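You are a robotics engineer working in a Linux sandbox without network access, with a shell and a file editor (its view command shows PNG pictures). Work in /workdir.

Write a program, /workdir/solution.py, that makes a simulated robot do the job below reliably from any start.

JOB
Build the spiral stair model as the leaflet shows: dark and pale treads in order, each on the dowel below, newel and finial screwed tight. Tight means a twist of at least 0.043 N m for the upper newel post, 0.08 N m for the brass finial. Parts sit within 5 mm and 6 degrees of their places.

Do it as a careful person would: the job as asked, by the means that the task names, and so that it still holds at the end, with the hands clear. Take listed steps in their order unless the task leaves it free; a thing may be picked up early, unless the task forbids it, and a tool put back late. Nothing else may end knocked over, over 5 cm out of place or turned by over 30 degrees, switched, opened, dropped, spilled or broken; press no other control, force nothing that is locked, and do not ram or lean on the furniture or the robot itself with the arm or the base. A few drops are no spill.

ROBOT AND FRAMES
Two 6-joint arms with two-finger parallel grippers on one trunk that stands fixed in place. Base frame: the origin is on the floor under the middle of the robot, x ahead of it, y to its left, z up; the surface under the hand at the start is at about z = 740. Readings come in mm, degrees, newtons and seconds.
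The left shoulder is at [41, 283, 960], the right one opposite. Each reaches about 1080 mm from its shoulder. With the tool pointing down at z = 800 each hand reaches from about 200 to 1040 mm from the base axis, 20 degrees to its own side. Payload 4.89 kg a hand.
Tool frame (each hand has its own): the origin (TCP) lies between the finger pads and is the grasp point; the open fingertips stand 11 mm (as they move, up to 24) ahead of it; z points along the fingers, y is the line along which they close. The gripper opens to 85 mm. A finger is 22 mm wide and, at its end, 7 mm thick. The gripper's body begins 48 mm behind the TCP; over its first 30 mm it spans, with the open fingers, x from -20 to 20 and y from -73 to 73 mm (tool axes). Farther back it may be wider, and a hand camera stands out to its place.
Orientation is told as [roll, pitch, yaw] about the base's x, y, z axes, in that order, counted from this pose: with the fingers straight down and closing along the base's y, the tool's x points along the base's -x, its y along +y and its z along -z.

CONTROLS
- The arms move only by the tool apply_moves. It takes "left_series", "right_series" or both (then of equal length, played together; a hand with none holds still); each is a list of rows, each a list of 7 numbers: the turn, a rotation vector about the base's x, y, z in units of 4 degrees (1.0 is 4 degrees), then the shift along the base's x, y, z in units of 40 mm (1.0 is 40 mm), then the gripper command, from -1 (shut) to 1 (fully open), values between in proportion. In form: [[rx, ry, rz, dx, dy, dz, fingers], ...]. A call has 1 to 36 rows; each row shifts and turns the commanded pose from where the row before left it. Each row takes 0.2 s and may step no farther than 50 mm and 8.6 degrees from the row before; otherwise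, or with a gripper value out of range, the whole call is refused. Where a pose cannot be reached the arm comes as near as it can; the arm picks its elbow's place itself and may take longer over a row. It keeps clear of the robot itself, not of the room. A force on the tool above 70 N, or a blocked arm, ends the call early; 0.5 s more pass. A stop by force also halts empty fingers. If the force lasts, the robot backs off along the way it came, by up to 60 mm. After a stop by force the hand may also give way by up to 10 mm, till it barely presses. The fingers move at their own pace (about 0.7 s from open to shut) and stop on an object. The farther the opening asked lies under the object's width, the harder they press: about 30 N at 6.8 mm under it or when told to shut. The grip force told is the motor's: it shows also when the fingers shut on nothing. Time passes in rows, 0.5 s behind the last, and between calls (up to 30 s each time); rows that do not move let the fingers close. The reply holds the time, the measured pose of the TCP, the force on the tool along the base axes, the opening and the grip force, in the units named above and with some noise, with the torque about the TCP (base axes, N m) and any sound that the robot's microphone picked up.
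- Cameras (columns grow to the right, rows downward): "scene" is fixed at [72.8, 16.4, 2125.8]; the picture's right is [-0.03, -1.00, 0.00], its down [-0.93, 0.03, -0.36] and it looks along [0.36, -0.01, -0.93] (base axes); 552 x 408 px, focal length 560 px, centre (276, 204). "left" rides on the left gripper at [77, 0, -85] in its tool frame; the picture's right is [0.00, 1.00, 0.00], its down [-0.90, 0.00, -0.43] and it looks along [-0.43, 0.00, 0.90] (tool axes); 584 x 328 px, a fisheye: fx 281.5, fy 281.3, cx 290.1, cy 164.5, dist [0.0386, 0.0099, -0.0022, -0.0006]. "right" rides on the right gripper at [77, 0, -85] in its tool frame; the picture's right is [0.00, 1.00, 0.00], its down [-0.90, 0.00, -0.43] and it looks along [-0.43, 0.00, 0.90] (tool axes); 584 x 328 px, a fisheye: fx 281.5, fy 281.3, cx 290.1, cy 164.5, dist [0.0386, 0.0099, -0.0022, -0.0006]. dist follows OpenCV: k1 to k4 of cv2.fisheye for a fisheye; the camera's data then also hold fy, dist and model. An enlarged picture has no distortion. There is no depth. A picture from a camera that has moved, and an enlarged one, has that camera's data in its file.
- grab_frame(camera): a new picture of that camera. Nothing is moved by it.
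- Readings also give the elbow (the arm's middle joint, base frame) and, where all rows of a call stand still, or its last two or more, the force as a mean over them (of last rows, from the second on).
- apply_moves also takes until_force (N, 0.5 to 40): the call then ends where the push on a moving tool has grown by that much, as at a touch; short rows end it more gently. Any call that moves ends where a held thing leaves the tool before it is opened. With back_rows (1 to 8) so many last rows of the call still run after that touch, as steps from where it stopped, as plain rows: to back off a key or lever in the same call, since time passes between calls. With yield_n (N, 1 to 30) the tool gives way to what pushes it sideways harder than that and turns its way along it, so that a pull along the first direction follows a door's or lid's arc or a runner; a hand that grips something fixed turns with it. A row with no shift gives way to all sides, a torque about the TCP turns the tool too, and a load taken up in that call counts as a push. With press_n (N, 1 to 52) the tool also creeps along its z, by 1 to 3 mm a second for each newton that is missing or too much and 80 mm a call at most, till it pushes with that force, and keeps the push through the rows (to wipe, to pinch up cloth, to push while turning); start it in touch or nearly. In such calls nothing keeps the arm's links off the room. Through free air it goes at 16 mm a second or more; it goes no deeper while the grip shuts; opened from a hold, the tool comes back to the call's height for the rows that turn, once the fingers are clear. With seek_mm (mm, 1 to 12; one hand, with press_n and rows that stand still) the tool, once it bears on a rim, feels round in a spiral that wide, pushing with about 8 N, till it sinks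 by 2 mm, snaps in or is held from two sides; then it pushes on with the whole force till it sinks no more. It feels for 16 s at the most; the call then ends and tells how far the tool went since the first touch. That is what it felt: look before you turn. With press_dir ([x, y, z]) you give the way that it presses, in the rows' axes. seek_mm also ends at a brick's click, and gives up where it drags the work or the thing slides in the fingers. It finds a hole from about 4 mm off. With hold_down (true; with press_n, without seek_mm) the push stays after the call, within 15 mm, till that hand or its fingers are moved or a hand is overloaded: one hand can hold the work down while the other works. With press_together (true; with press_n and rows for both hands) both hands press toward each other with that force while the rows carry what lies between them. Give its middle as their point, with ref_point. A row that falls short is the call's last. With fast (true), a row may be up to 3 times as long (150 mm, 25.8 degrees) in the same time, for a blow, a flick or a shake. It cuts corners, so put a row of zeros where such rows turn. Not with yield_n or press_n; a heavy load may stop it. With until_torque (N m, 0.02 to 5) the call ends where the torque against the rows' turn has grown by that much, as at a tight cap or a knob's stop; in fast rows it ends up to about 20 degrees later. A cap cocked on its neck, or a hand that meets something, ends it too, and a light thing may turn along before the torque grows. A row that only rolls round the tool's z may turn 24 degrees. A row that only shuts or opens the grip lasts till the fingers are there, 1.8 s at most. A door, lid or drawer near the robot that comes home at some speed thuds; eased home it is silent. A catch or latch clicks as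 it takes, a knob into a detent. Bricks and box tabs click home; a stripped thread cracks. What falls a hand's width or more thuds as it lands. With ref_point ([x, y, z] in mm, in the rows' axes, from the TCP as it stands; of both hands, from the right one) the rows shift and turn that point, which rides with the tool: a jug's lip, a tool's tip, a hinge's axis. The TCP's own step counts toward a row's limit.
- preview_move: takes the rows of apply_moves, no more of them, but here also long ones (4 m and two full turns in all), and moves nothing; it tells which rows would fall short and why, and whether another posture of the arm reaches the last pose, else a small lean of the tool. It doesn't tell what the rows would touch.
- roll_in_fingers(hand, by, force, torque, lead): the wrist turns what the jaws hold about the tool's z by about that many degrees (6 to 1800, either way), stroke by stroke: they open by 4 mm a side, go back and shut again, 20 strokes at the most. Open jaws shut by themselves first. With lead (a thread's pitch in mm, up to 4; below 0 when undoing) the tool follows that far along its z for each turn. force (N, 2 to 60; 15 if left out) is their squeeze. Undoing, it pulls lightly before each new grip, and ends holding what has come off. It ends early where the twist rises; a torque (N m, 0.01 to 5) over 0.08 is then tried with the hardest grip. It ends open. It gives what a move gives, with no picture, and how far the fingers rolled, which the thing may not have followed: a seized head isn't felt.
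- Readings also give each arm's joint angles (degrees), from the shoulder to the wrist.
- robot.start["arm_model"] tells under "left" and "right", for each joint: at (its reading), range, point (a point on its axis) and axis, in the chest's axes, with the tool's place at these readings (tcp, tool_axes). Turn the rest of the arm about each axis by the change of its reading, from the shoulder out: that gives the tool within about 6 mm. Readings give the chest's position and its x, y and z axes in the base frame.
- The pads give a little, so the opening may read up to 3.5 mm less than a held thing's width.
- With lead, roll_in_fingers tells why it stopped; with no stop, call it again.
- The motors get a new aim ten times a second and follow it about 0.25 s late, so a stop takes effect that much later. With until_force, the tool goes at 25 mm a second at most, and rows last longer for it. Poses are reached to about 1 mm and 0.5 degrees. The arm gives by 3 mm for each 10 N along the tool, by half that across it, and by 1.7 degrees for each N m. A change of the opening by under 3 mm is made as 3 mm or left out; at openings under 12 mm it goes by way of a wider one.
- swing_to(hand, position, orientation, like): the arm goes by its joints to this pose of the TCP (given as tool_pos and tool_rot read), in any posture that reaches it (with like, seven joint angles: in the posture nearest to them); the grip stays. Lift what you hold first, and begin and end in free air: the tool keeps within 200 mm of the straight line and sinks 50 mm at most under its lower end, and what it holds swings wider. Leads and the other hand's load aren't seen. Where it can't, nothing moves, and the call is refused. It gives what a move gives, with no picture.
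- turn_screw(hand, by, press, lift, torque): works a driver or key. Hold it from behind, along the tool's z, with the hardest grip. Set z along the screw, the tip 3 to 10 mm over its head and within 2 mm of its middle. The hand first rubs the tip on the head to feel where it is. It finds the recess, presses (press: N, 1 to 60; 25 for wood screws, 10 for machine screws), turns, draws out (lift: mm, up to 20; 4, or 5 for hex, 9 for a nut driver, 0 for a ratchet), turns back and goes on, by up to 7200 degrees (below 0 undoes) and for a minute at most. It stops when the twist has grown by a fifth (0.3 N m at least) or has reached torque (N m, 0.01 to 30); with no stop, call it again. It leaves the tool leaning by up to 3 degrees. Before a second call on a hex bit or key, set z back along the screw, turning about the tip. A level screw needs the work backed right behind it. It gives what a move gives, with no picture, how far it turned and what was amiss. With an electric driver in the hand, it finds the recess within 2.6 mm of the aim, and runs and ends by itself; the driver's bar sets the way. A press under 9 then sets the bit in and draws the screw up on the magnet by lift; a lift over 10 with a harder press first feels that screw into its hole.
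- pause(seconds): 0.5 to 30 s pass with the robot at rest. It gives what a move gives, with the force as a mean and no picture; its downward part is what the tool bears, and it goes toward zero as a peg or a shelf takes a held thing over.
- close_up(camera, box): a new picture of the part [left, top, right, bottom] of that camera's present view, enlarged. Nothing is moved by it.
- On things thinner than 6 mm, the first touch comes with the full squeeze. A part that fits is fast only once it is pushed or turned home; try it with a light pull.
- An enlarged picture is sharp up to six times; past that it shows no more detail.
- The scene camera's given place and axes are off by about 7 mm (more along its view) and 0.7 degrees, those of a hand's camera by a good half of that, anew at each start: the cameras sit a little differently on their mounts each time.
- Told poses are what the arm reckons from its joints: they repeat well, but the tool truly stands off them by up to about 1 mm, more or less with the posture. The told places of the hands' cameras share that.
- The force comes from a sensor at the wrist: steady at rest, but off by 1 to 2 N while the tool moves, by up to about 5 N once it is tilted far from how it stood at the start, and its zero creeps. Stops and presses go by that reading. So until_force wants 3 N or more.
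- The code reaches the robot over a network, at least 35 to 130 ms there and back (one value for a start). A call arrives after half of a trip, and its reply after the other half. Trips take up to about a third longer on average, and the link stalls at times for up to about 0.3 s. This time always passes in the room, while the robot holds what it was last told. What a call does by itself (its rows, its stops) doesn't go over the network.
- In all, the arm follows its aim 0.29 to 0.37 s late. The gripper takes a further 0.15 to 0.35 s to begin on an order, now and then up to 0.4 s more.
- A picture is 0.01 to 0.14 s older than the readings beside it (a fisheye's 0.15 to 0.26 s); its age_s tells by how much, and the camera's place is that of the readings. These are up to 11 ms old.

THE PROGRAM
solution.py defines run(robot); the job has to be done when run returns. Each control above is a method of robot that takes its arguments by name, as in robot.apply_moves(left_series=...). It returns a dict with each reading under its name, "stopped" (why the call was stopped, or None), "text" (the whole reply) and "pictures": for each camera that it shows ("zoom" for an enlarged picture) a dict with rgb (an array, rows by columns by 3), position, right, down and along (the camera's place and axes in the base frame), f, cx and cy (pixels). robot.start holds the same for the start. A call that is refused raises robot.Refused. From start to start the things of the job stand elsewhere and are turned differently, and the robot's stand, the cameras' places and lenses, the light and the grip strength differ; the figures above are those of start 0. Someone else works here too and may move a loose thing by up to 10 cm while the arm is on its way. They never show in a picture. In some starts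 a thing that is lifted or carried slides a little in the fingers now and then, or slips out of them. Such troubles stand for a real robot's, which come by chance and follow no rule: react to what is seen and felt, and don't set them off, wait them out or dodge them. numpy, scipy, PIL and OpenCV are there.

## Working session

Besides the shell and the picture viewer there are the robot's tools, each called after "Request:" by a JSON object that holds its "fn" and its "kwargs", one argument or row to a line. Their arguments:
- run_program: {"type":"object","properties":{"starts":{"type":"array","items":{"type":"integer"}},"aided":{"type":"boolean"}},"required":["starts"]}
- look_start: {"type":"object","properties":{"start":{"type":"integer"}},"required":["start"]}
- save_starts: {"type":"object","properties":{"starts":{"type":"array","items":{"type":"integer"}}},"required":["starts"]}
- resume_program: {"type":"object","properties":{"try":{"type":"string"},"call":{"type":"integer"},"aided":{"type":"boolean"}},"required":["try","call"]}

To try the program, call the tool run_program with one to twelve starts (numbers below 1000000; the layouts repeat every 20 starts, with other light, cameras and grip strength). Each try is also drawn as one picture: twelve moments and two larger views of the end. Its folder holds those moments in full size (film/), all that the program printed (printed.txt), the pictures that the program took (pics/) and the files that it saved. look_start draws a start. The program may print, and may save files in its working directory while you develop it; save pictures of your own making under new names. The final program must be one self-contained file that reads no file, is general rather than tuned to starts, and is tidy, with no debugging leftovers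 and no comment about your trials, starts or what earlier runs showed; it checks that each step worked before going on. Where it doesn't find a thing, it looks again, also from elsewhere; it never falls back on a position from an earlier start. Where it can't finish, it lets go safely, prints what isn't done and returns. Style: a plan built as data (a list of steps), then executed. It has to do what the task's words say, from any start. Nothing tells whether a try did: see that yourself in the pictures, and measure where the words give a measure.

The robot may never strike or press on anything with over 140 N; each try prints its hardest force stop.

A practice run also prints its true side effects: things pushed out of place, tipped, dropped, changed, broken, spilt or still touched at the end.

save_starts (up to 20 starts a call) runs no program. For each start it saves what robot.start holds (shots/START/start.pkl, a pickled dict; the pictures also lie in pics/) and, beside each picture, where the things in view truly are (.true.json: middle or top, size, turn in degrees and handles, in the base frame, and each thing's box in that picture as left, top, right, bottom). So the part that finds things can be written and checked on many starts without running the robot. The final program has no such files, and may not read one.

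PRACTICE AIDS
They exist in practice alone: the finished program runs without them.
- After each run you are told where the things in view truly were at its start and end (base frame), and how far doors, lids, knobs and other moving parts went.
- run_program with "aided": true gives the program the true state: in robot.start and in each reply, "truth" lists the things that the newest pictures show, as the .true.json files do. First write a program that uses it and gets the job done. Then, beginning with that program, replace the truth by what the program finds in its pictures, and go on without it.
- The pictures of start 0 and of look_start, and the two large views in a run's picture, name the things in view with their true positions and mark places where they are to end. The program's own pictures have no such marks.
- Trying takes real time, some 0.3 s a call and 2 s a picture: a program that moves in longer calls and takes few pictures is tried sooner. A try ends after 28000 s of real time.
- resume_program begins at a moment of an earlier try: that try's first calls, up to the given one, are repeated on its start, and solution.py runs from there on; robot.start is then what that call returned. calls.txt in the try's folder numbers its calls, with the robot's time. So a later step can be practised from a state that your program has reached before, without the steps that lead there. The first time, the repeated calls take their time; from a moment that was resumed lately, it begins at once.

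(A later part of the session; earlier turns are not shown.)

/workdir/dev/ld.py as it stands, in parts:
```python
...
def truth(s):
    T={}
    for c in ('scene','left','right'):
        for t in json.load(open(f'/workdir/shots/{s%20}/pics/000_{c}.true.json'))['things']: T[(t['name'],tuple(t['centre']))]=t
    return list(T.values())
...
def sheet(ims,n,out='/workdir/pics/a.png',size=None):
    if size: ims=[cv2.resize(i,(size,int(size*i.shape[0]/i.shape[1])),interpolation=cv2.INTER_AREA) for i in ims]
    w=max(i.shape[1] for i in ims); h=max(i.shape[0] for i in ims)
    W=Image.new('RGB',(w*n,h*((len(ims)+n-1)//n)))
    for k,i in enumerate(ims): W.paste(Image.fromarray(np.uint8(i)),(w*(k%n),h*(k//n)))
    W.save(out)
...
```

```bash
cd /workdir/dev; cat p5_job.py; cat x_run.py dbg.py
```

```text
# ---------------------------------------------------------------- the job

PLAN = [("stack", "dark"), ("stack", "pale"), ("stack", "pale"), ("stack", "pale"), ("stack", "dark"), ("stack", "pale"),
        ("screw", "post"),
        ("stack", "pale"), ("stack", "pale"), ("stack", "dark"), ("stack", "pale"), ("stack", "pale"), ("stack", "pale"),
        ("stack", "landing"), ("stack", "collar"),
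        ("screw", "finial")]
TORQUE = {"post": 0.09, "finial": 0.14}
PITCH = 1.0
TRIES = 4


class Job(Cell):
    """Carries out the plan's steps."""

    def __init__(self, robot):
        super().__init__(robot)
        self.tried, self.ready = [], False

    def shoulder(self):
        return UPPER_SHOULDER if self.has("post") else LOWER_SHOULDER

    def treads(self):
        return sum(DEPTH[part.kind] == THICK for part in self.built)

    def seats(self, kind):
        """Where the next part, of this kind, is to end; a round one may end at any yaw."""
        if DEPTH[kind] == THICK:
            return [self.plinth.pose @ level((0, 0, (self.treads() + 1) * THICK), self.treads() * STEP_ANGLE)]
        return [level((*self.plinth.pose[:2, 3], UPPER_SHOULDER), yaw) for yaw in ROUND_YAWS]

    def prepare(self, spots):
        for hand in self.hands:
            hand.move(at_height(hand.pose, LOOKOUT))
        survey = self.survey(spots)
        self.take_stock(survey)
        for hand in self.hands:
            self.calibrate(hand)
        self.take_stock(survey)
        self.measure_plinth()
        self.ready = True

    # ---- choosing

    def takes(self, part, grips, points):
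        for grip in grips:
            for hand in self.nearest_hands(part.middle()):
                failed = any(hand is other and max(difference(part.pose @ grip.pose, pose)) < 4 for other, pose in self.tried[-2:])
                if not failed and self.can_hold(hand, part.pose, grip, points):
                    yield hand, grip

    def first_move(self, part, detours, points):
        """Hand, grip and goal of the first move that brings the part to its seat, by way of so many places on the table."""
        if not detours:
            for hand, grip in self.takes(part, fitting_grips(part), points):
                for seat in self.seats(part.kind):
                    lift = self.shoulder() + STUD + DEPTH[part.kind] + 22 - seat[2, 3]
                    if self.can_hold(hand, seat, grip, points, (0, lift / 2, lift)):
                        return hand, grip, seat
            return None
        takes = list(islice(self.takes(part, moving_grips(part), points), 4))
        rest = standing if detours == 1 else lying
        for xy in self.free_spots(part.kind, points)[:24] if takes and (detours == 1 or not part.upright()) else []:
            for yaw in ROUND_YAWS:
                there = rest(part.kind, xy, yaw)
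                for hand, grip in takes:
                    if self.can_hold(hand, there.pose, grip, points):
                        if self.first_move(there, detours - 1, points):
                            return hand, grip, there.pose
                        break
        return None

    def fetch(self, kind):
        """Take a part of this kind in a grip that fits it on the newel. Returns the hand, the grip and the seat."""
        if kind in ("collar", "finial") and not any(part.kind == kind for part in self.loose):
            self.identify_brass()
        for _ in range(4):
            parts = [part for part in self.loose if part.kind == kind]
            parts.sort(key=lambda part: np.linalg.norm(part.middle() - self.plinth.pose[:3, 3]))
            if kind == "post" and parts and parts[0].pose[2, 3] < LOWER_SHOULDER:
                self.measure_post(parts[0])
            moves = ((part, detours, self.first_move(part, detours, self.obstacles(part))) for detours in range(3) for part in parts)
            part, detours, move = next((found for found in moves if found[2]), (None, 0, None))
            if move is None:
                break
            hand, grip, goal = move
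            self.tried.append((hand, part.pose @ grip.pose))
            self.pick(hand, part, grip)
            if not detours:
                return move
            self.lift(hand)
            self.put_down(hand, goal)
        self.tried = []
        raise Trouble(f"no {kind} part is to be had")

    # ---- fitting

    @staticmethod
    def height(hand):
        """The z of the held part's underside."""
        return (hand.pose @ hand.hold)[2, 3] - DEPTH[hand.held.kind]

    @staticmethod
    def holding(hand):
        if hand.gap < 6:
            raise Trouble(f"the {hand.held.kind} part slipped out")

    def over_newel(self, hand):
        return np.linalg.norm((hand.pose @ hand.hold - self.plinth.pose)[:2, 3]) < 10

    def lift(self, hand):
        """Lift the held part off the table, or off the newel."""
        if self.over_newel(hand):
            stopped = hand.move(raised(hand.pose, max(self.shoulder() + STUD + 15 - self.height(hand), 1)), step=4, until_force=12)
        else:
            stopped = hand.move(raised(hand.pose, HOVER), step=8)
        self.holding(hand)
        if stopped:
            raise Trouble(f"the {hand.held.kind} part could not be lifted")

    def sight(self, hand, grip, seat):
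        """With the part held beside the newel's tip, measure both from the same place. Returns the corrected seat."""
        kind = hand.held.kind
        newel = level((*self.plinth.pose[:2, 3], self.shoulder()), 0)
        over = at_height(seat, self.shoulder() + STUD + DEPTH[kind] + 22) @ inv(hand.hold)
        facing = kind in SHADES and hand.hold[0, 0] > 0
        self.travel(hand, shifted(over, turn("z", yaw_of(over)) @ ([-20, 42, 0] if facing else [-36, 0, 0])))
        held = Part(kind, hand.pose @ hand.hold)
        seen, share = fit_in_hand(hand.zoom(held.body()[BODIES[kind][:, 0] < 75], 1.3), held, hand.pose)
        by, sure = fit_newel(hand.zoom(carry(newel, rod(12, 0, STUD))), newel)
        change = inv(held.pose) @ seen.pose
        log("sight", change[:3, 3], Rotation.from_matrix(change[:3, :3]).as_rotvec(degrees=True), share, "newel", by[:2], sure)
        if share > 0.5:
            hand.hold = inv(hand.pose) @ seen.pose
        if share <= 0.5 or max(difference(inv(hand.hold), grip.pose)) > 7:
            raise Trouble(f"the {kind} part has shifted in the fingers")
        if sure < 0.38:
            raise Trouble("the newel is not where it was")
        self.plinth.pose = shifted(self.plinth.pose, by)
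        return shifted(seat, by)

    def sink(self, hand, z, zero, step, limit):
        """Lower the held part's underside to z, giving way to side forces. False if something bears it up before."""
        side = np.zeros(3)
        for _ in range(20):
            drop = min(self.height(hand) - z, 5 * step)
            if drop < 0.6:
                break
            stopped = hand.move(shifted(hand.pose, side - [0, 0, drop]), step=step, rest=2, until_force=limit)
            force = (hand.feel() if stopped else hand.read("mean force")) - zero
            self.holding(hand)
            side = np.clip(force * [0.1, 0.1, 0], -0.6, 0.6)
            log("   sink", self.height(hand) - z, force) if np.abs(force).max() > 4 else None
            if force[2] > 0.7 * limit or (stopped and force[2] > 1.5):
                hand.move(shifted(hand.pose, side + [0, 0, max(force[2] - 2, 0) / 4]), rest=0)
                return False
        return self.height(hand) < z + 2

    def thread(self, hand, seat, rim):
        """Bring the held part over the newel and down past the rim at this z. Returns the force on the free hand."""
        def with_underside_at(z):
            return at_height(seat, z + DEPTH[kind]) @ inv(hand.hold)

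        kind, tip = hand.held.kind, self.shoulder() + STUD
        self.feared = self.places_on_newel(kind)
        hand.move(at_height(with_underside_at(0), hand.pose[2, 3]), with_underside_at(tip + 4), step=20)
        hand.settle(with_underside_at(tip + 4))
        zero = hand.feel()
        for shift in [np.zeros(3)] + list(polar(1.5, np.arange(0, 360, 60))):
            self.holding(hand)
            start = shifted(with_underside_at(rim + 3), shift)
            if not hand.move(at_height(start, hand.pose[2, 3]), start, step=2.5, until_force=6):
                hand.settle(start)
                if self.sink(hand, rim - 4, zero, 1.5, 7):
                    return zero
            log("missed", self.height(hand) - rim)
            hand.move(raised(hand.pose, 4), step=4)
        raise Trouble(f"the {kind} part does not go on the newel")

    def release(self, hand, grip, seat):
        """Let go of a part on the newel, and see that it sits in its place."""
        kind = hand.held.kind
        self.let_go(hand, grip.opening)
        part = Part(kind, seat)
        seen, share = fit_on_newel(hand.zoom(part.body()[BODIES[kind][:, 2] > -50], 1.3), [part], self.shoulder())
        at = inv(seat) @ seen.pose
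        log("placed", at[:3, 3], yaw_of(at), tilt_of(at), share)
        if share < 0.5 or max(difference(seen.pose, seat)) > 3.5:
            raise Trouble(f"the {kind} part does not sit in its place")
        self.count_in(part)

    def count_in(self, part):
        self.built.append(Part(part.kind, inv(self.plinth.pose) @ part.pose))
        self.tried, self.feared = [], []

    def stack(self, kind):
        hand, grip, seat = self.fetch(kind)
        self.lift(hand)
        seat = self.sight(hand, grip, seat)
        zero = self.thread(hand, seat, self.shoulder())
        bottom, axis = seat[2, 3] - DEPTH[kind], frame(seat[:3, 3])
        log("on", (inv(seat) @ hand.pose @ hand.hold)[:2, 3])
        for twist in (2, -4, 6, -8, 10, -12, 6):
            if self.sink(hand, bottom + DOWEL_HEIGHT + 2, zero, 4, 14):
                self.sink(hand, bottom - 3, zero, 1.5, 7)
            log("seat", self.height(hand) - bottom)
            if self.height(hand) < bottom + 3:
                return self.release(hand, grip, seat)
            hand.move(raised(hand.pose, 4), axis @ level((0, 0, 4), twist) @ inv(axis) @ hand.pose, step=4)
        raise Trouble(f"the {kind} part does not go down to its seat")

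    def screw(self, kind):
        hand, grip, seat = self.fetch(kind)
        if not self.over_newel(hand):
            self.lift(hand)
            seat = self.sight(hand, grip, seat)
            zero = self.thread(hand, seat, self.shoulder() + STUD - 0.5)
            self.sink(hand, seat[2, 3] - DEPTH[kind], zero, 1.0, 4)
        log("caught", (inv(seat) @ hand.pose @ hand.hold)[:3, 3])
        self.feared = self.places_on_newel(kind)
        for _ in range(10):
            stopped = hand.roll(by=360, lead=PITCH, torque=TORQUE[kind])
            if "twist" in (stopped or "") and hand.readings["fingers rolled"] < 60:
                log("tight", self.height(hand) - seat[2, 3] + DEPTH[kind])
                return self.release(hand, grip, seat)
            hand.move(tool((*seat[:2, 3], hand.pose[2, 3]), yaw_of(hand.pose) + 180), step=2)
        raise Trouble(f"the {kind} part does not come tight")

    # ---- second tries

    def places_on_newel(self, kind):
        seat = self.seats(kind)[0]
        return [Part(kind, at_height(seat, z)) for z in np.arange(seat[2, 3], self.shoulder() + STUD + DEPTH[kind] + 3, 5)]

    def unload(self, hand):
        """Put what the hand holds back where it was taken from; failing that, let go of it."""
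        hand.feel()
        if hand.held and hand.gap > 6 and hand.opening == 0:
            try:
                if self.over_newel(hand):
                    self.lift(hand)
                self.put_down(hand, self.resting_place(hand))
                self.feared = []
            except Trouble as trouble:
                print(trouble)
        if hand.held:
            self.let_go(hand, hand.gap + 11)
        if np.linalg.norm((hand.pose - self.plinth.pose)[:2, 3]) < 60:
            hand.move(raised(hand.pose, max(self.shoulder() + 55 - hand.pose[2, 3], 0)), step=12)

    def resting_place(self, hand):
        part, points = hand.held, self.obstacles()
        if np.linalg.norm((part.pose - self.plinth.pose)[:2, 3]) > 60:
            return part.pose
        for xy in self.free_spots(part.kind, points):
            for yaw in ROUND_YAWS:
                pose = standing(part.kind, xy, yaw).pose
                if all(hand.clearance(raised(pose, rise) @ inv(hand.hold), points, hand.gap + 11) > 2.5 for rise in (0, HOVER)):
                    return pose
        raise Trouble(f"there is no room to put the {part.kind} part down")

    def search_newel(self, kind):
        """See whether a part was left on the newel; it is either in its place or to be taken again."""
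        places = self.feared = self.places_on_newel(kind)
        view = self.look(np.r_[places[0].body(), places[-1].body()], 260, (-5, 8, 22))
        yaws = (0, 7, -7) if DEPTH[kind] == THICK else (0,)
        seen, share = fit_on_newel(view, [Part(kind, part.pose @ level((0, 0, 0), yaw)) for part in places for yaw in yaws], self.shoulder())
        log("on newel?", (inv(places[0].pose) @ seen.pose)[:3, 3], difference(seen.pose, places[0].pose)[1], share)
        self.feared = []
        if share > 0.55 and seen.pose[2, 3] > places[0].pose[2, 3] - 5:
            if kind not in TORQUE and max(difference(seen.pose, places[0].pose)) < 3:
                self.count_in(places[0])
            else:
                self.loose = [part for part in self.loose if part.kind != kind or kind in SHADES] + [seen]

    def recover(self, kind, spots):
        for hand in self.hands:
            self.unload(hand)
        self.take_stock(self.survey(spots))
        self.measure_plinth()
        if self.feared:
            self.search_newel(kind)

    def do(self, action, kind):
        """Carry out one step; after each trouble, look at everything again and try anew."""
        done = len(self.built)
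        for attempt in range(TRIES):
            try:
                spots = SURVEY + SURVEY_AGAIN * (attempt > 1)
                if not self.ready:
                    self.prepare(spots)
                elif attempt:
                    self.recover(kind, spots)
                if len(self.built) == done:
                    getattr(self, action)(kind)
                return True
            except Trouble as trouble:
                log("!! TROUBLE", trouble, "t", self.hands[0].readings["time"])
                print(f"{trouble}; looking again")
        return False

    def finish(self):
        for hand in self.hands:
            try:
                self.unload(hand)
                self.park(hand)
            except Trouble as trouble:
                print(trouble)
import pickle
RESUME, BASE, UPTO = None, 0, 16
def save(job, n):
    t = job.hands[0].readings["time"]
    pickle.dump(dict(fixtures={k: p.pose for k, p in job.fixtures.items()}, loose=[(p.kind, p.pose) for p in job.loose],
                     built=[(p.kind, p.pose) for p in job.built], mounts=[h.mount for h in job.hands],
                     openings=[h.opening for h in job.hands]), open(f"state{n}.pkl", "wb"))
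    log("== state", n, "t", t, "call", job.hands[0].robot.last + BASE)
def load(job, f):
    d = pickle.load(open(f, "rb"))
    job.fixtures = {k: Part(k, p) for k, p in d["fixtures"].items()}
    job.loose, job.built = [Part(*p) for p in d["loose"]], [Part(*p) for p in d["built"]]
    for h, m, o in zip(job.hands, d["mounts"], d["openings"]): h.mount, h.opening = m, o
class Counted:
    def __init__(s, r): s.r, s.n, s.start = r, 0, dict(r.start)
    def __getattr__(s, k):
        f = getattr(s.r, k)
        if k == "Refused": return f
        def g(**a):
            s.n += 1
            o = f(**a)
            if "time" in o and k not in ("close_up", "grab_frame"): s.last = s.n
            return o
        return g
def begin(robot):
    robot = Counted(robot)
    if "left" not in robot.start["pictures"] or "right" not in robot.start["pictures"]:
        robot.start["pictures"] = {c: robot.grab_frame(camera=c)["pictures"][c] for c in ("left", "right")}
    return Job(robot)
def run(robot):
    job = begin(robot)
    if RESUME: load(job, "/workdir/runs/" + RESUME); job.ready = True
    for action, kind in PLAN[len(job.built):UPTO]:
        if not job.do(action, kind):
            print("gave up at", len(job.built)); break
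        save(job, len(job.built))
    job.finish()


def log(*a):
    def f(x):
        if isinstance(x, np.ndarray): return "[" + " ".join("%.1f" % v if abs(v) > 3 else "%.2f" % v for v in x.ravel()) + "]"
        if isinstance(x, (float, np.floating)): return "%.2f" % x
        return str(x)
    with open("log.txt", "a") as o: print(*map(f, a), file=o)
```

```bash
cd /workdir/dev; cat t_plan.py; echo -----; cat ctx.py; echo ----; cat ld.py; echo ---; cat ../mont.py; ls ../runs; ls ../shots | head -50; nproc
```

```text
from ctx import *; import time

class Fake:
    def __init__(s,d): s.start=d
def scene(s):
    job=Job(Fake(pickle.load(open(f'../shots/{s}/start.pkl','rb'))))
    for t in truth(s):
        k=[k for k in ('dark','pale','landing','collar','plinth','post') if k in t['name']][0]; c=t['centre']
        if k=='plinth': job.fixtures[k]=Part(k,level([c[0],c[1],PLINTH_TOP],t['yaw']-90))
        elif k=='post': job.fixtures['stand']=Part('stand',level([c[0],c[1],762],t['yaw'])); job.loose.append(Part(k,level([c[0],c[1],857.5],0)))
        else: job.loose.append(standing(k,c,t['yaw']))
    return job
if __name__=='__main__':
  for s in map(int,sys.argv[1:]):
    job=scene(s); out=[]; t0=time.time()
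    for action,kind in PLAN[:-1]:
        while 1:
            parts=sorted([p for p in job.loose if p.kind==kind],key=lambda p:np.linalg.norm(p.middle()-job.plinth.pose[:3,3]))
            moves=((p,d,job.first_move(p,d,job.obstacles(p))) for d in range(2) for p in parts)
            p,d,m=next((f for f in moves if f[2]),(None,0,None))
            if m is None: out.append('FAIL'); job.loose.remove(parts[0]); job.built.append(Part(kind,inv(job.plinth.pose)@job.seats(kind)[0])); break
            job.loose.remove(p)
            if d: job.loose.append(Part(kind,m[2])); out.append('relay'+str(m[1].name).replace(' ',''))
            else: job.built.append(Part(kind,inv(job.plinth.pose)@m[2])); out.append(m[0].side[0]+str(m[1].name[2])+('m' if m[1].name[1]==180 and kind in SHADES else '')); break
    print(s,' '.join(out),round(time.time()-t0))
def state(s,f):
    job=Job(Fake(pickle.load(open(f'../shots/{s%20}/start.pkl','rb'))))
    d=pickle.load(open('../runs/'+f,'rb'))
    job.fixtures = {k: Part(k, p) for k, p in d["fixtures"].items()}
    job.loose, job.built = [Part(*p) for p in d["loose"]], [Part(*p) for p in d["built"]]
    for h,m in zip(job.hands,d['mounts']): h.mount=m
    return job
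-----
from ld import *
exec(''.join(open('/workdir/dev/'+f).read() for f in ('p1_geom.py','dbg.py','p1b_kit.py','p2_hand.py','p3_find.py','p4_cell.py','p5_job.py')))
def crop(v,im,pt,mm,k,out=500):
    u=(v.project(np.array(pt,float))+.5)*k; h=mm*v.scale(pt)*k
    M=np.array([[out/2/h,0,out/2-u[0]*out/2/h],[0,out/2/h,out/2-u[1]*out/2/h]])
    return cv2.warpAffine(im,M,(out,out),flags=cv2.INTER_LINEAR)
log=lambda *a:print(*a)
----
import json,pickle,numpy as np,sys,glob,cv2
from PIL import Image
sys.path.insert(0,'/workdir/dev')
def load(f):
    f=f.replace('.png','').replace('.json','')
    c=json.load(open(f+'.json'))
    c={k:(np.array(v) if isinstance(v,list) else v) for k,v in c.items()}
    c['rgb']=np.array(Image.open(f+'.png').convert('RGB'))
    return c
def truth(s):
    T={}
    for c in ('scene','left','right'):
        for t in json.load(open(f'/workdir/shots/{s%20}/pics/000_{c}.true.json'))['things']: T[(t['name'],tuple(t['centre']))]=t
    return list(T.values())
def overlay(view,pts,col=(255,0,255),im=None,k=1):
    if im is None: im=cv2.resize(view.rgb.astype(np.uint8),None,fx=k,fy=k,interpolation=cv2.INTER_CUBIC)
    for u in (view.project(pts)+.5)*k-.5:
        if np.all(np.abs(u)<5000): cv2.circle(im,(int(round(u[0]*16)),int(round(u[1]*16))),16,col,-1,cv2.LINE_AA,4)
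    return im
def sheet(ims,n,out='/workdir/pics/a.png',size=None):
    if size: ims=[cv2.resize(i,(size,int(size*i.shape[0]/i.shape[1])),interpolation=cv2.INTER_AREA) for i in ims]
    w=max(i.shape[1] for i in ims); h=max(i.shape[0] for i in ims)
    W=Image.new('RGB',(w*n,h*((len(ims)+n-1)//n)))
    for k,i in enumerate(ims): W.paste(Image.fromarray(np.uint8(i)),(w*(k%n),h*(k//n)))
    W.save(out)
def zooms(run):
    """call number -> picture file, for the close-ups of a run"""
    calls=[(int(l.split()[0]),float(l.split()[1])) for l in open(f'/workdir/runs/{run}/calls.txt') if 'close_up' in l]
    return [(n,t,f) for (n,t),f in zip(calls,sorted(glob.glob(f'/workdir/runs/{run}/pics/*zoom.png'),key=lambda f:int(f.split('/')[-1].split('_')[0])))]
def before(run,t,k=1):
    return [f for n,tt,f in zooms(run) if tt<=t+0.6][-k]
---
import sys
from PIL import Image
out=sys.argv[1]; n=int(sys.argv[2]); fs=sys.argv[3:]
ims=[Image.open(f).convert('RGB') for f in fs]
w=max(i.width for i in ims); h=max(i.height for i in ims)
W=Image.new('RGB',(w*n,h*((len(ims)+n-1)//n)))
for k,i in enumerate(ims): W.paste(i,(w*(k%n),h*(k//n)))
W.save(out)
002_start0
003_start0
003_start1
003_start2
003_start3
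004_start0
005_start0
006_start0
007_start0
008_start0
008_start18
008_start2
008_start7
009_start0
010_start0
011_start0
012_start0
013_start0
014_start0
015_start0
016_start0
017_start0
018_start1
018_start2
018_start7
019_start1
019_start2
019_start7
020_start100
020_start101
020_start102
020_start103
020_start104
020_start105
020_start106
020_start107
020_start108
020_start109
0
1
10
11
12
13
14
15
16
17
18
19
2
3
4
5
6
7
8
9
2
```

View /workdir/start0/pics/000_scene.png

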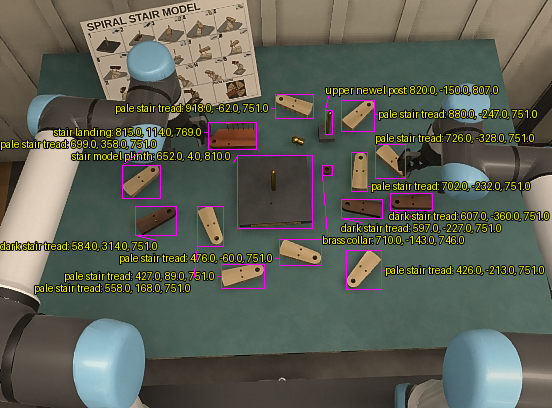

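```bash
cd /workdir/dev; python3 - <<'E'
from ld import *
import collections
for s in range(20):
    print(s, dict(collections.Counter(t['name'].split()[0] for t in truth(s))))
ims=[np.array(Image.open(f'/workdir/shots/{s}/pics/000_scene.png').convert('RGB')) for s in range(20)]
sheet(ims,5,size=380)
E
```

```text
0 {'stair': 2, 'dark': 3, 'pale': 9, 'brass': 1, 'upper': 1}
1 {'stair': 2, 'dark': 3, 'pale': 9, 'brass': 1, 'upper': 1}
2 {'stair': 2, 'dark': 3, 'pale': 9, 'brass': 1, 'upper': 1}
3 {'stair': 2, 'dark': 3, 'pale': 9, 'brass': 1, 'upper': 1}
4 {'stair': 2, 'dark': 3, 'pale': 9, 'brass': 1, 'upper': 1}
5 {'stair': 2, 'dark': 3, 'pale': 9, 'brass': 1, 'upper': 1}
6 {'stair': 2, 'dark': 3, 'pale': 9, 'brass': 1, 'upper': 1}
7 {'stair': 2, 'dark': 3, 'pale': 9, 'brass': 1, 'upper': 1}
8 {'stair': 2, 'dark': 3, 'pale': 9, 'brass': 1, 'upper': 1}
9 {'stair': 2, 'dark': 3, 'pale': 9, 'brass': 1, 'upper': 1}
10 {'stair': 2, 'dark': 3, 'pale': 9, 'brass': 1, 'upper': 1}
11 {'stair': 2, 'dark': 3, 'pale': 9, 'brass': 1, 'upper': 1}
12 {'stair': 2, 'dark': 3, 'pale': 9, 'brass': 1, 'upper': 1}
13 {'stair': 2, 'dark': 3, 'pale': 9, 'brass': 1, 'upper': 1}
14 {'stair': 2, 'dark': 3, 'pale': 9, 'brass': 1, 'upper': 1}
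15 {'stair': 2, 'dark': 3, 'pale': 9, 'brass': 1, 'upper': 1}
16 {'stair': 2, 'dark': 3, 'pale': 9, 'brass': 1, 'upper': 1}
17 {'stair': 2, 'dark': 3, 'pale': 9, 'brass': 1, 'upper': 1}
18 {'stair': 2, 'dark': 3, 'pale': 9, 'brass': 1, 'upper': 1}
19 {'stair': 2, 'dark': 3, 'pale': 9, 'brass': 1, 'upper': 1}
```

View /workdir/pics/a.png

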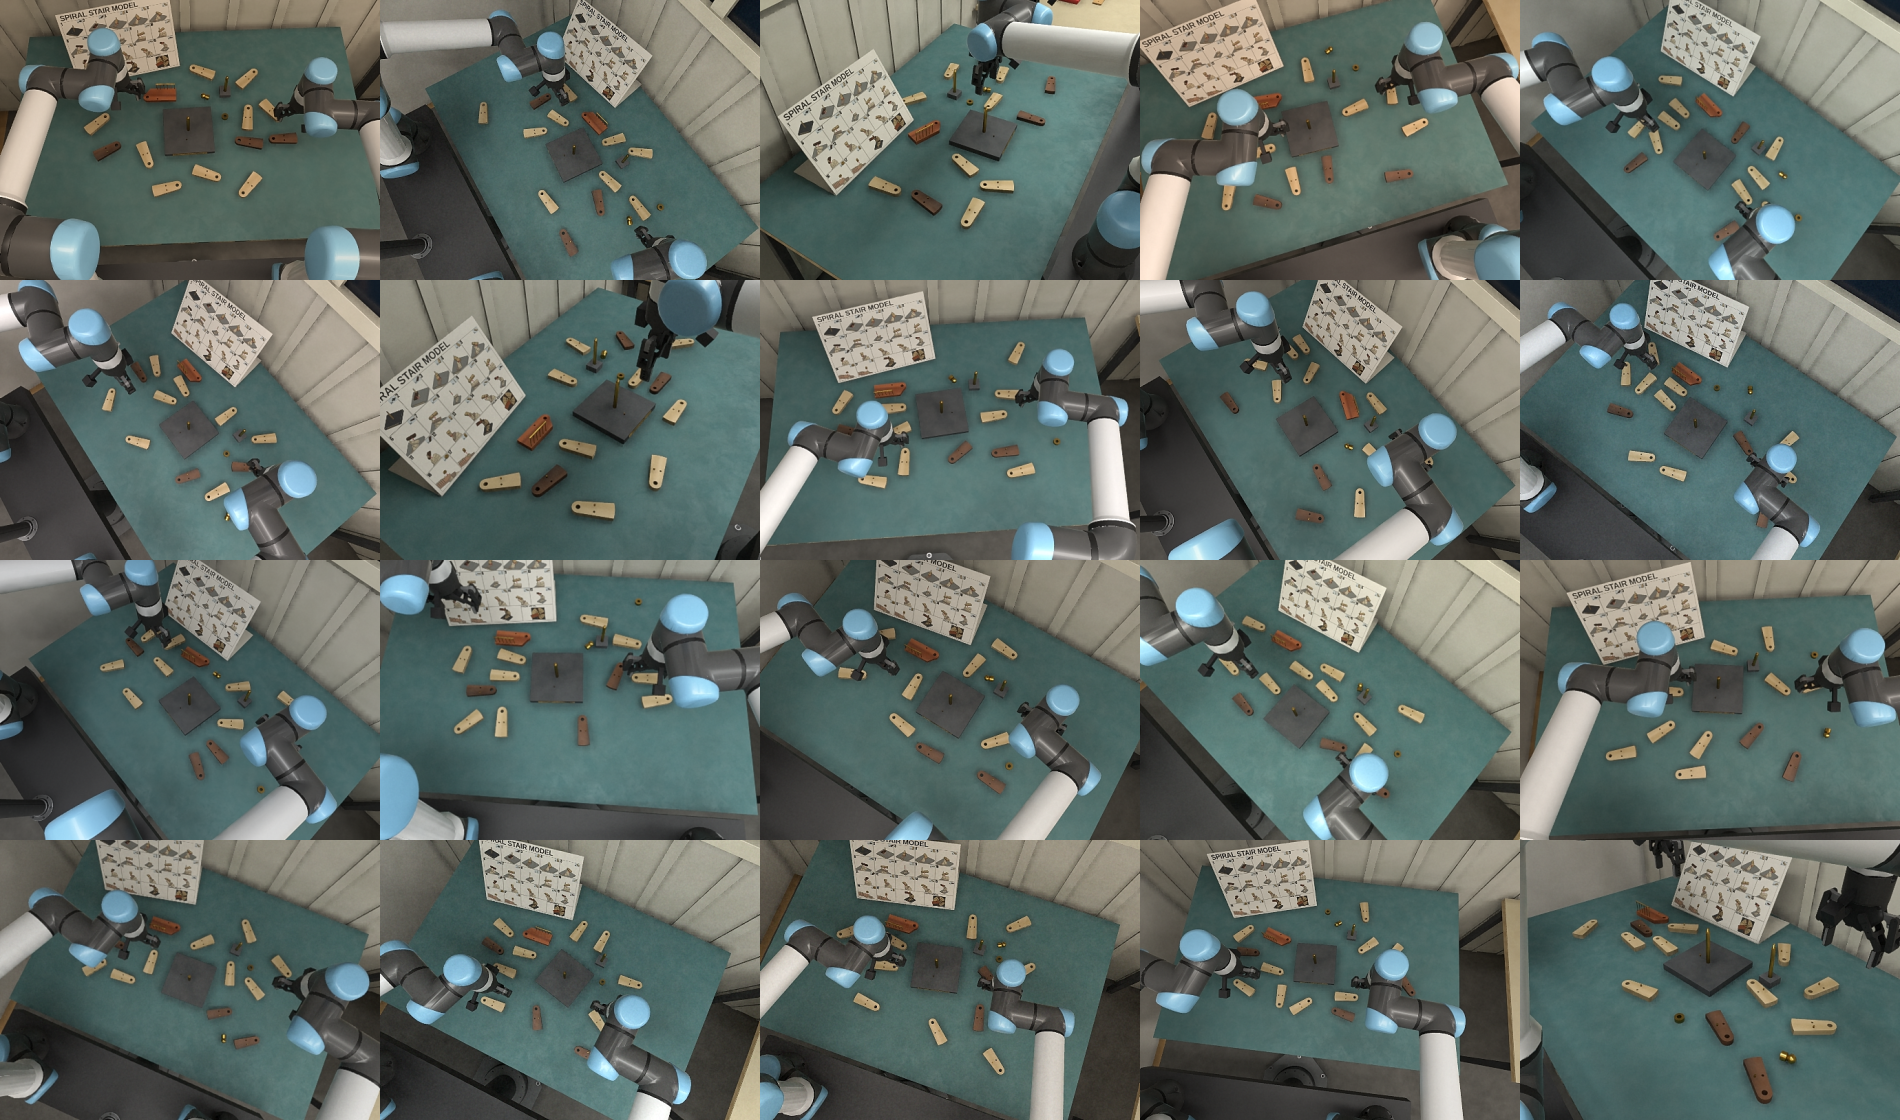

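```bash
cd /workdir/runs; for s in 102 103; do echo == $s; awk '/state 14/{f=1} f' 020_start$s/log.txt | head -42 | cut -c1-150; done; echo; awk '/state 6 /{f=1} f' 020_start102/log.txt | head -24 | cut -c1-170
```

```text
== 102
== state 14 t 1334.50 call 627
brass finial [654.9 -146.3 750.6] [0.92 0.39 -0.01] 0.87
brass collar [692.6 -37.4 752.0] [0.00 -0.00 1.00] 1.00
inspect collar [-0.71 -0.35 0.00] 0.58 1.00
grip right (0, 0, 0) 25.50
sight [0.56 1.26 -0.82] [0.04 0.21 -0.02] 1.00 newel [-1.88 2.20] 0.39
on [0.20 -0.81]
   sink 1.38 [0.06 -0.95 4.1]
   sink 0.98 [0.12 -0.68 5.4]
seat -2.12
placed [-0.05 -0.98 -0.99] 0.00 1.00 0.99
== state 15 t 1386.40 call 655
inspect finial [1.45 -1.13 -0.67] 2.43 0.61
grip left (13, 180, -30) 22.80
stopped left : the force on the tool changed by as much as was asked; the commanded p [492.8 -220.3 766.0] [2.50 1.50 0.80]
inspect finial [-1.15 1.65 -0.75] 14.77 0.47
!! TROUBLE the finial part is not where it was t 1441.70
stock br
plinth [560.8 104.7 763.9] -175.09 0.31
!! TROUBLE the plinth is not where it was t 1490.90
stock br
plinth [560.6 102.9 763.1] -175.07 0.33
!! TROUBLE the plinth is not where it was t 1570.20
stock br
plinth [560.3 102.6 763.0] -175.06 0.39
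!! TROUBLE the plinth is not where it was t 1648.90
== 103
== state 14 t 1622.90 call 771
brass finial [491.0 -225.6 750.8] [1.00 -0.00 0.01] 0.91
brass collar [809.8 -258.9 752.0] [0.00 -0.00 1.00] 1.00
inspect collar [-0.13 0.18 -0.05] 0.01 1.00
grip right (0, 0, 0) 25.90
sight [-0.13 -1.14 -0.24] [-0.02 0.12 0.01] 0.93 newel [-2.72 0.76] 0.37
stopped right ): the force on the tool changed by as much as was asked; the commanded  [604.1 -2.40 1011.6] [-0.40 0.20 0.60]
stopped right ): the force on the tool changed by as much as was asked; the commanded  [604.1 -2.40 1011.6] [-0.30 0.50 0.60]
stopped right ): the force on the tool changed by as much as was asked; the commanded  [604.2 -2.40 1011.5] [0.00 0.40 0.50]
stopped right ): the force on the tool changed by as much as was asked; the commanded  [604.2 -2.40 1011.4] [-0.20 0.30 0.20]
stopped right ): the force on the tool changed by as much as was asked; the commanded  [604.2 -2.40 1011.4] [-0.50 0.70 0.40]
stopped right ): the force on the tool changed by as much as was asked; the commanded  [604.3 -2.40 1011.4] [-0.30 0.50 0.60]
stopped right ): the force on the tool changed by as much as was asked; the commanded  [604.3 -2.40 1011.3] [-0.30 0.60 0.90]
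stopped right ): the force on the tool changed by as much as was asked; the commanded  [604.4 -2.40 1011.2] [0.30 0.70 0.50]
stopped right ): the force on the tool changed by as much as was asked; the commanded  [604.4 -2.40 1011.1] [-0.10 0.70 0.60]
stopped right ): the force on the tool changed by as much as was asked; the commanded  [604.3 -2.60 1011.2] [-0.10 0.90 0.70]
stopped right ): the force on the tool changed by as much as was asked; the commanded  [604.4 -2.60 1011.1] [0.00 0.50 0.50]
stopped right ): the force on the tool changed by as much as was asked; the commanded  [604.4 -2.60 1011.1] [0.40 0.70 0.60]
stopped right ): the force on the tool changed by as much as was asked; the commanded  [604.4 -2.50 1011.1] [0.00 0.90 0.70]
stopped right ): the force on the tool changed by as much as was asked; the commanded  [604.5 -2.50 1011.1] [0.10 0.50 0.50]
stopped right ): the force on the tool changed by as much as was asked; the commanded  [604.5 -2.50 1011.1] [-0.10 0.80 0.60]
stopped right ): the force on the tool changed by as much as was asked; the commanded  [604.6 -2.50 1011.0] [-0.10 0.50 1.30]
stopped right ): the force on the tool changed by as much as was asked; the commanded  [604.6 -2.50 1011.0] [-0.20 0.70 0.80]
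stopped right ): the force on the tool changed by as much as was asked; the commanded  [604.7 -2.50 1011.0] [0.10 1.00 1.20]
stopped right ): the force on the tool changed by as much as was asked; the commanded  [604.7 -2.50 1010.9] [-0.50 0.90 0.20]
stopped right ): the force on the tool changed by as much as was asked; the commanded  [604.8 -2.50 1010.8] [-0.30 0.80 1.40]
missed 0.90
stopped right ): the force on the tool changed by as much as was asked; the commanded  [605.2 -2.50 1010.8] [-0.30 0.50 1.90]
stopped right ): the force on the tool changed by as much as was asked; the commanded  [605.3 -2.50 1010.6] [0.00 0.90 1.20]
stopped right ): the force on the tool changed by as much as was asked; the commanded  [605.5 -2.40 1010.3] [-0.10 1.20 0.30]
stopped right ): the force on the tool changed by as much as was asked; the commanded  [605.4 -2.40 1009.5] [0.00 0.90 0.00]
on [2.60 0.34]
stopped right ): the force on the tool changed by as much as was asked; the commanded  [606.4 -2.50 1006.2] [1.10 0.30 1.20]
stopped right ): the force on the tool changed by as much as was asked; the commanded  [606.5 -2.50 1006.3] [0.50 0.50 1.10]
stopped right ): the force on the tool changed by as much as was asked; the commanded  [606.5 -2.50 1006.2] [0.70 0.40 1.30]
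stopped right ): the force on the tool changed by as much as was asked; the commanded  [606.5 -2.50 1006.2] [0.60 0.00 0.80]
stopped right ): the force on the tool changed by as much as was asked; the commanded  [606.5 -2.50 1006.2] [0.80 0.30 0.90]
stopped right ): the force on the tool changed by as much as was asked; the commanded  [606.5 -2.50 1006.2] [0.80 0.40 1.60]
stopped right ): the force on the tool changed by as much as was asked; the commanded  [606.5 -2.50 1006.2] [0.90 0.60 1.20]
stopped right ): the force on the tool changed by as much as was asked; the commanded  [606.5 -2.50 1006.2] [0.80 0.60 1.20]
stopped right ): the force on the tool changed by as much as was asked; the commanded  [606.5 -2.50 1006.2] [0.80 0.70 1.00]
stopped right ): the force on the tool changed by as much as was asked; the commanded  [606.5 -2.50 1006.2] [0.70 0.50 1.20]

== state 6 t 612.60 call 323
post [3.6 -0.24 -0.66] 0.24 0.91
inspect post [-0.15 0.03 1.33] 2.07 0.66
grip right (0, 0, 0) 12.20
sight [1.70 1.46 -1.31] [-0.43 0.47 0.43] 0.96 newel [-2.00 0.04] 0.41
stopped right ): the force on the tool changed by as much as was asked; the commanded  [558.3 102.0 970.2] [3.8 1.80 -2.70]
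stopped right ): the force on the tool changed by as much as was asked; the commanded  [558.4 102.1 970.2] [0.60 0.10 0.10]
stopped right ): the force on the tool changed by as much as was asked; the commanded  [558.4 102.1 970.2] [0.10 0.00 0.30]
stopped right ): the force on the tool changed by as much as was asked; the commanded  [558.4 102.1 970.2] [0.40 -0.10 0.40]
stopped right ): the force on the tool changed by as much as was asked; the commanded  [558.4 102.1 970.2] [-0.10 -0.10 0.60]
stopped right ): the force on the tool changed by as much as was asked; the commanded  [558.4 102.1 970.2] [0.10 0.00 0.30]
stopped right ): the force on the tool changed by as much as was asked; the commanded  [558.4 102.1 970.2] [0.10 -0.10 0.60]
stopped right ): the force on the tool changed by as much as was asked; the commanded  [558.4 102.1 970.2] [0.20 0.00 0.10]
stopped right ): the force on the tool changed by as much as was asked; the commanded  [558.4 102.1 970.2] [0.10 0.30 0.50]
stopped right ): the force on the tool changed by as much as was asked; the commanded  [558.4 102.1 970.2] [0.20 -0.20 0.30]
stopped right ): the force on the tool changed by as much as was asked; the commanded  [558.4 102.1 970.2] [0.20 0.20 0.30]
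stopped right ): the force on the tool changed by as much as was asked; the commanded  [558.4 102.1 970.2] [0.40 0.00 0.40]
stopped right ): the force on the tool changed by as much as was asked; the commanded  [558.4 102.1 970.2] [0.10 0.10 0.10]
stopped right ): the force on the tool changed by as much as was asked; the commanded  [558.4 102.1 970.2] [0.30 0.00 0.20]
stopped right ): the force on the tool changed by as much as was asked; the commanded  [558.4 102.1 970.2] [0.20 0.10 0.50]
stopped right ): the force on the tool changed by as much as was asked; the commanded  [558.4 102.1 970.2] [0.50 0.00 0.30]
stopped right ): the force on the tool changed by as much as was asked; the commanded  [558.4 102.1 970.2] [0.40 0.00 0.50]
stopped right ): the force on the tool changed by as much as was asked; the commanded  [558.4 102.1 970.2] [0.30 0.00 0.30]
stopped right ): the force on the tool changed by as much as was asked; the commanded  [558.4 102.1 970.2] [0.50 -0.10 0.60]
```

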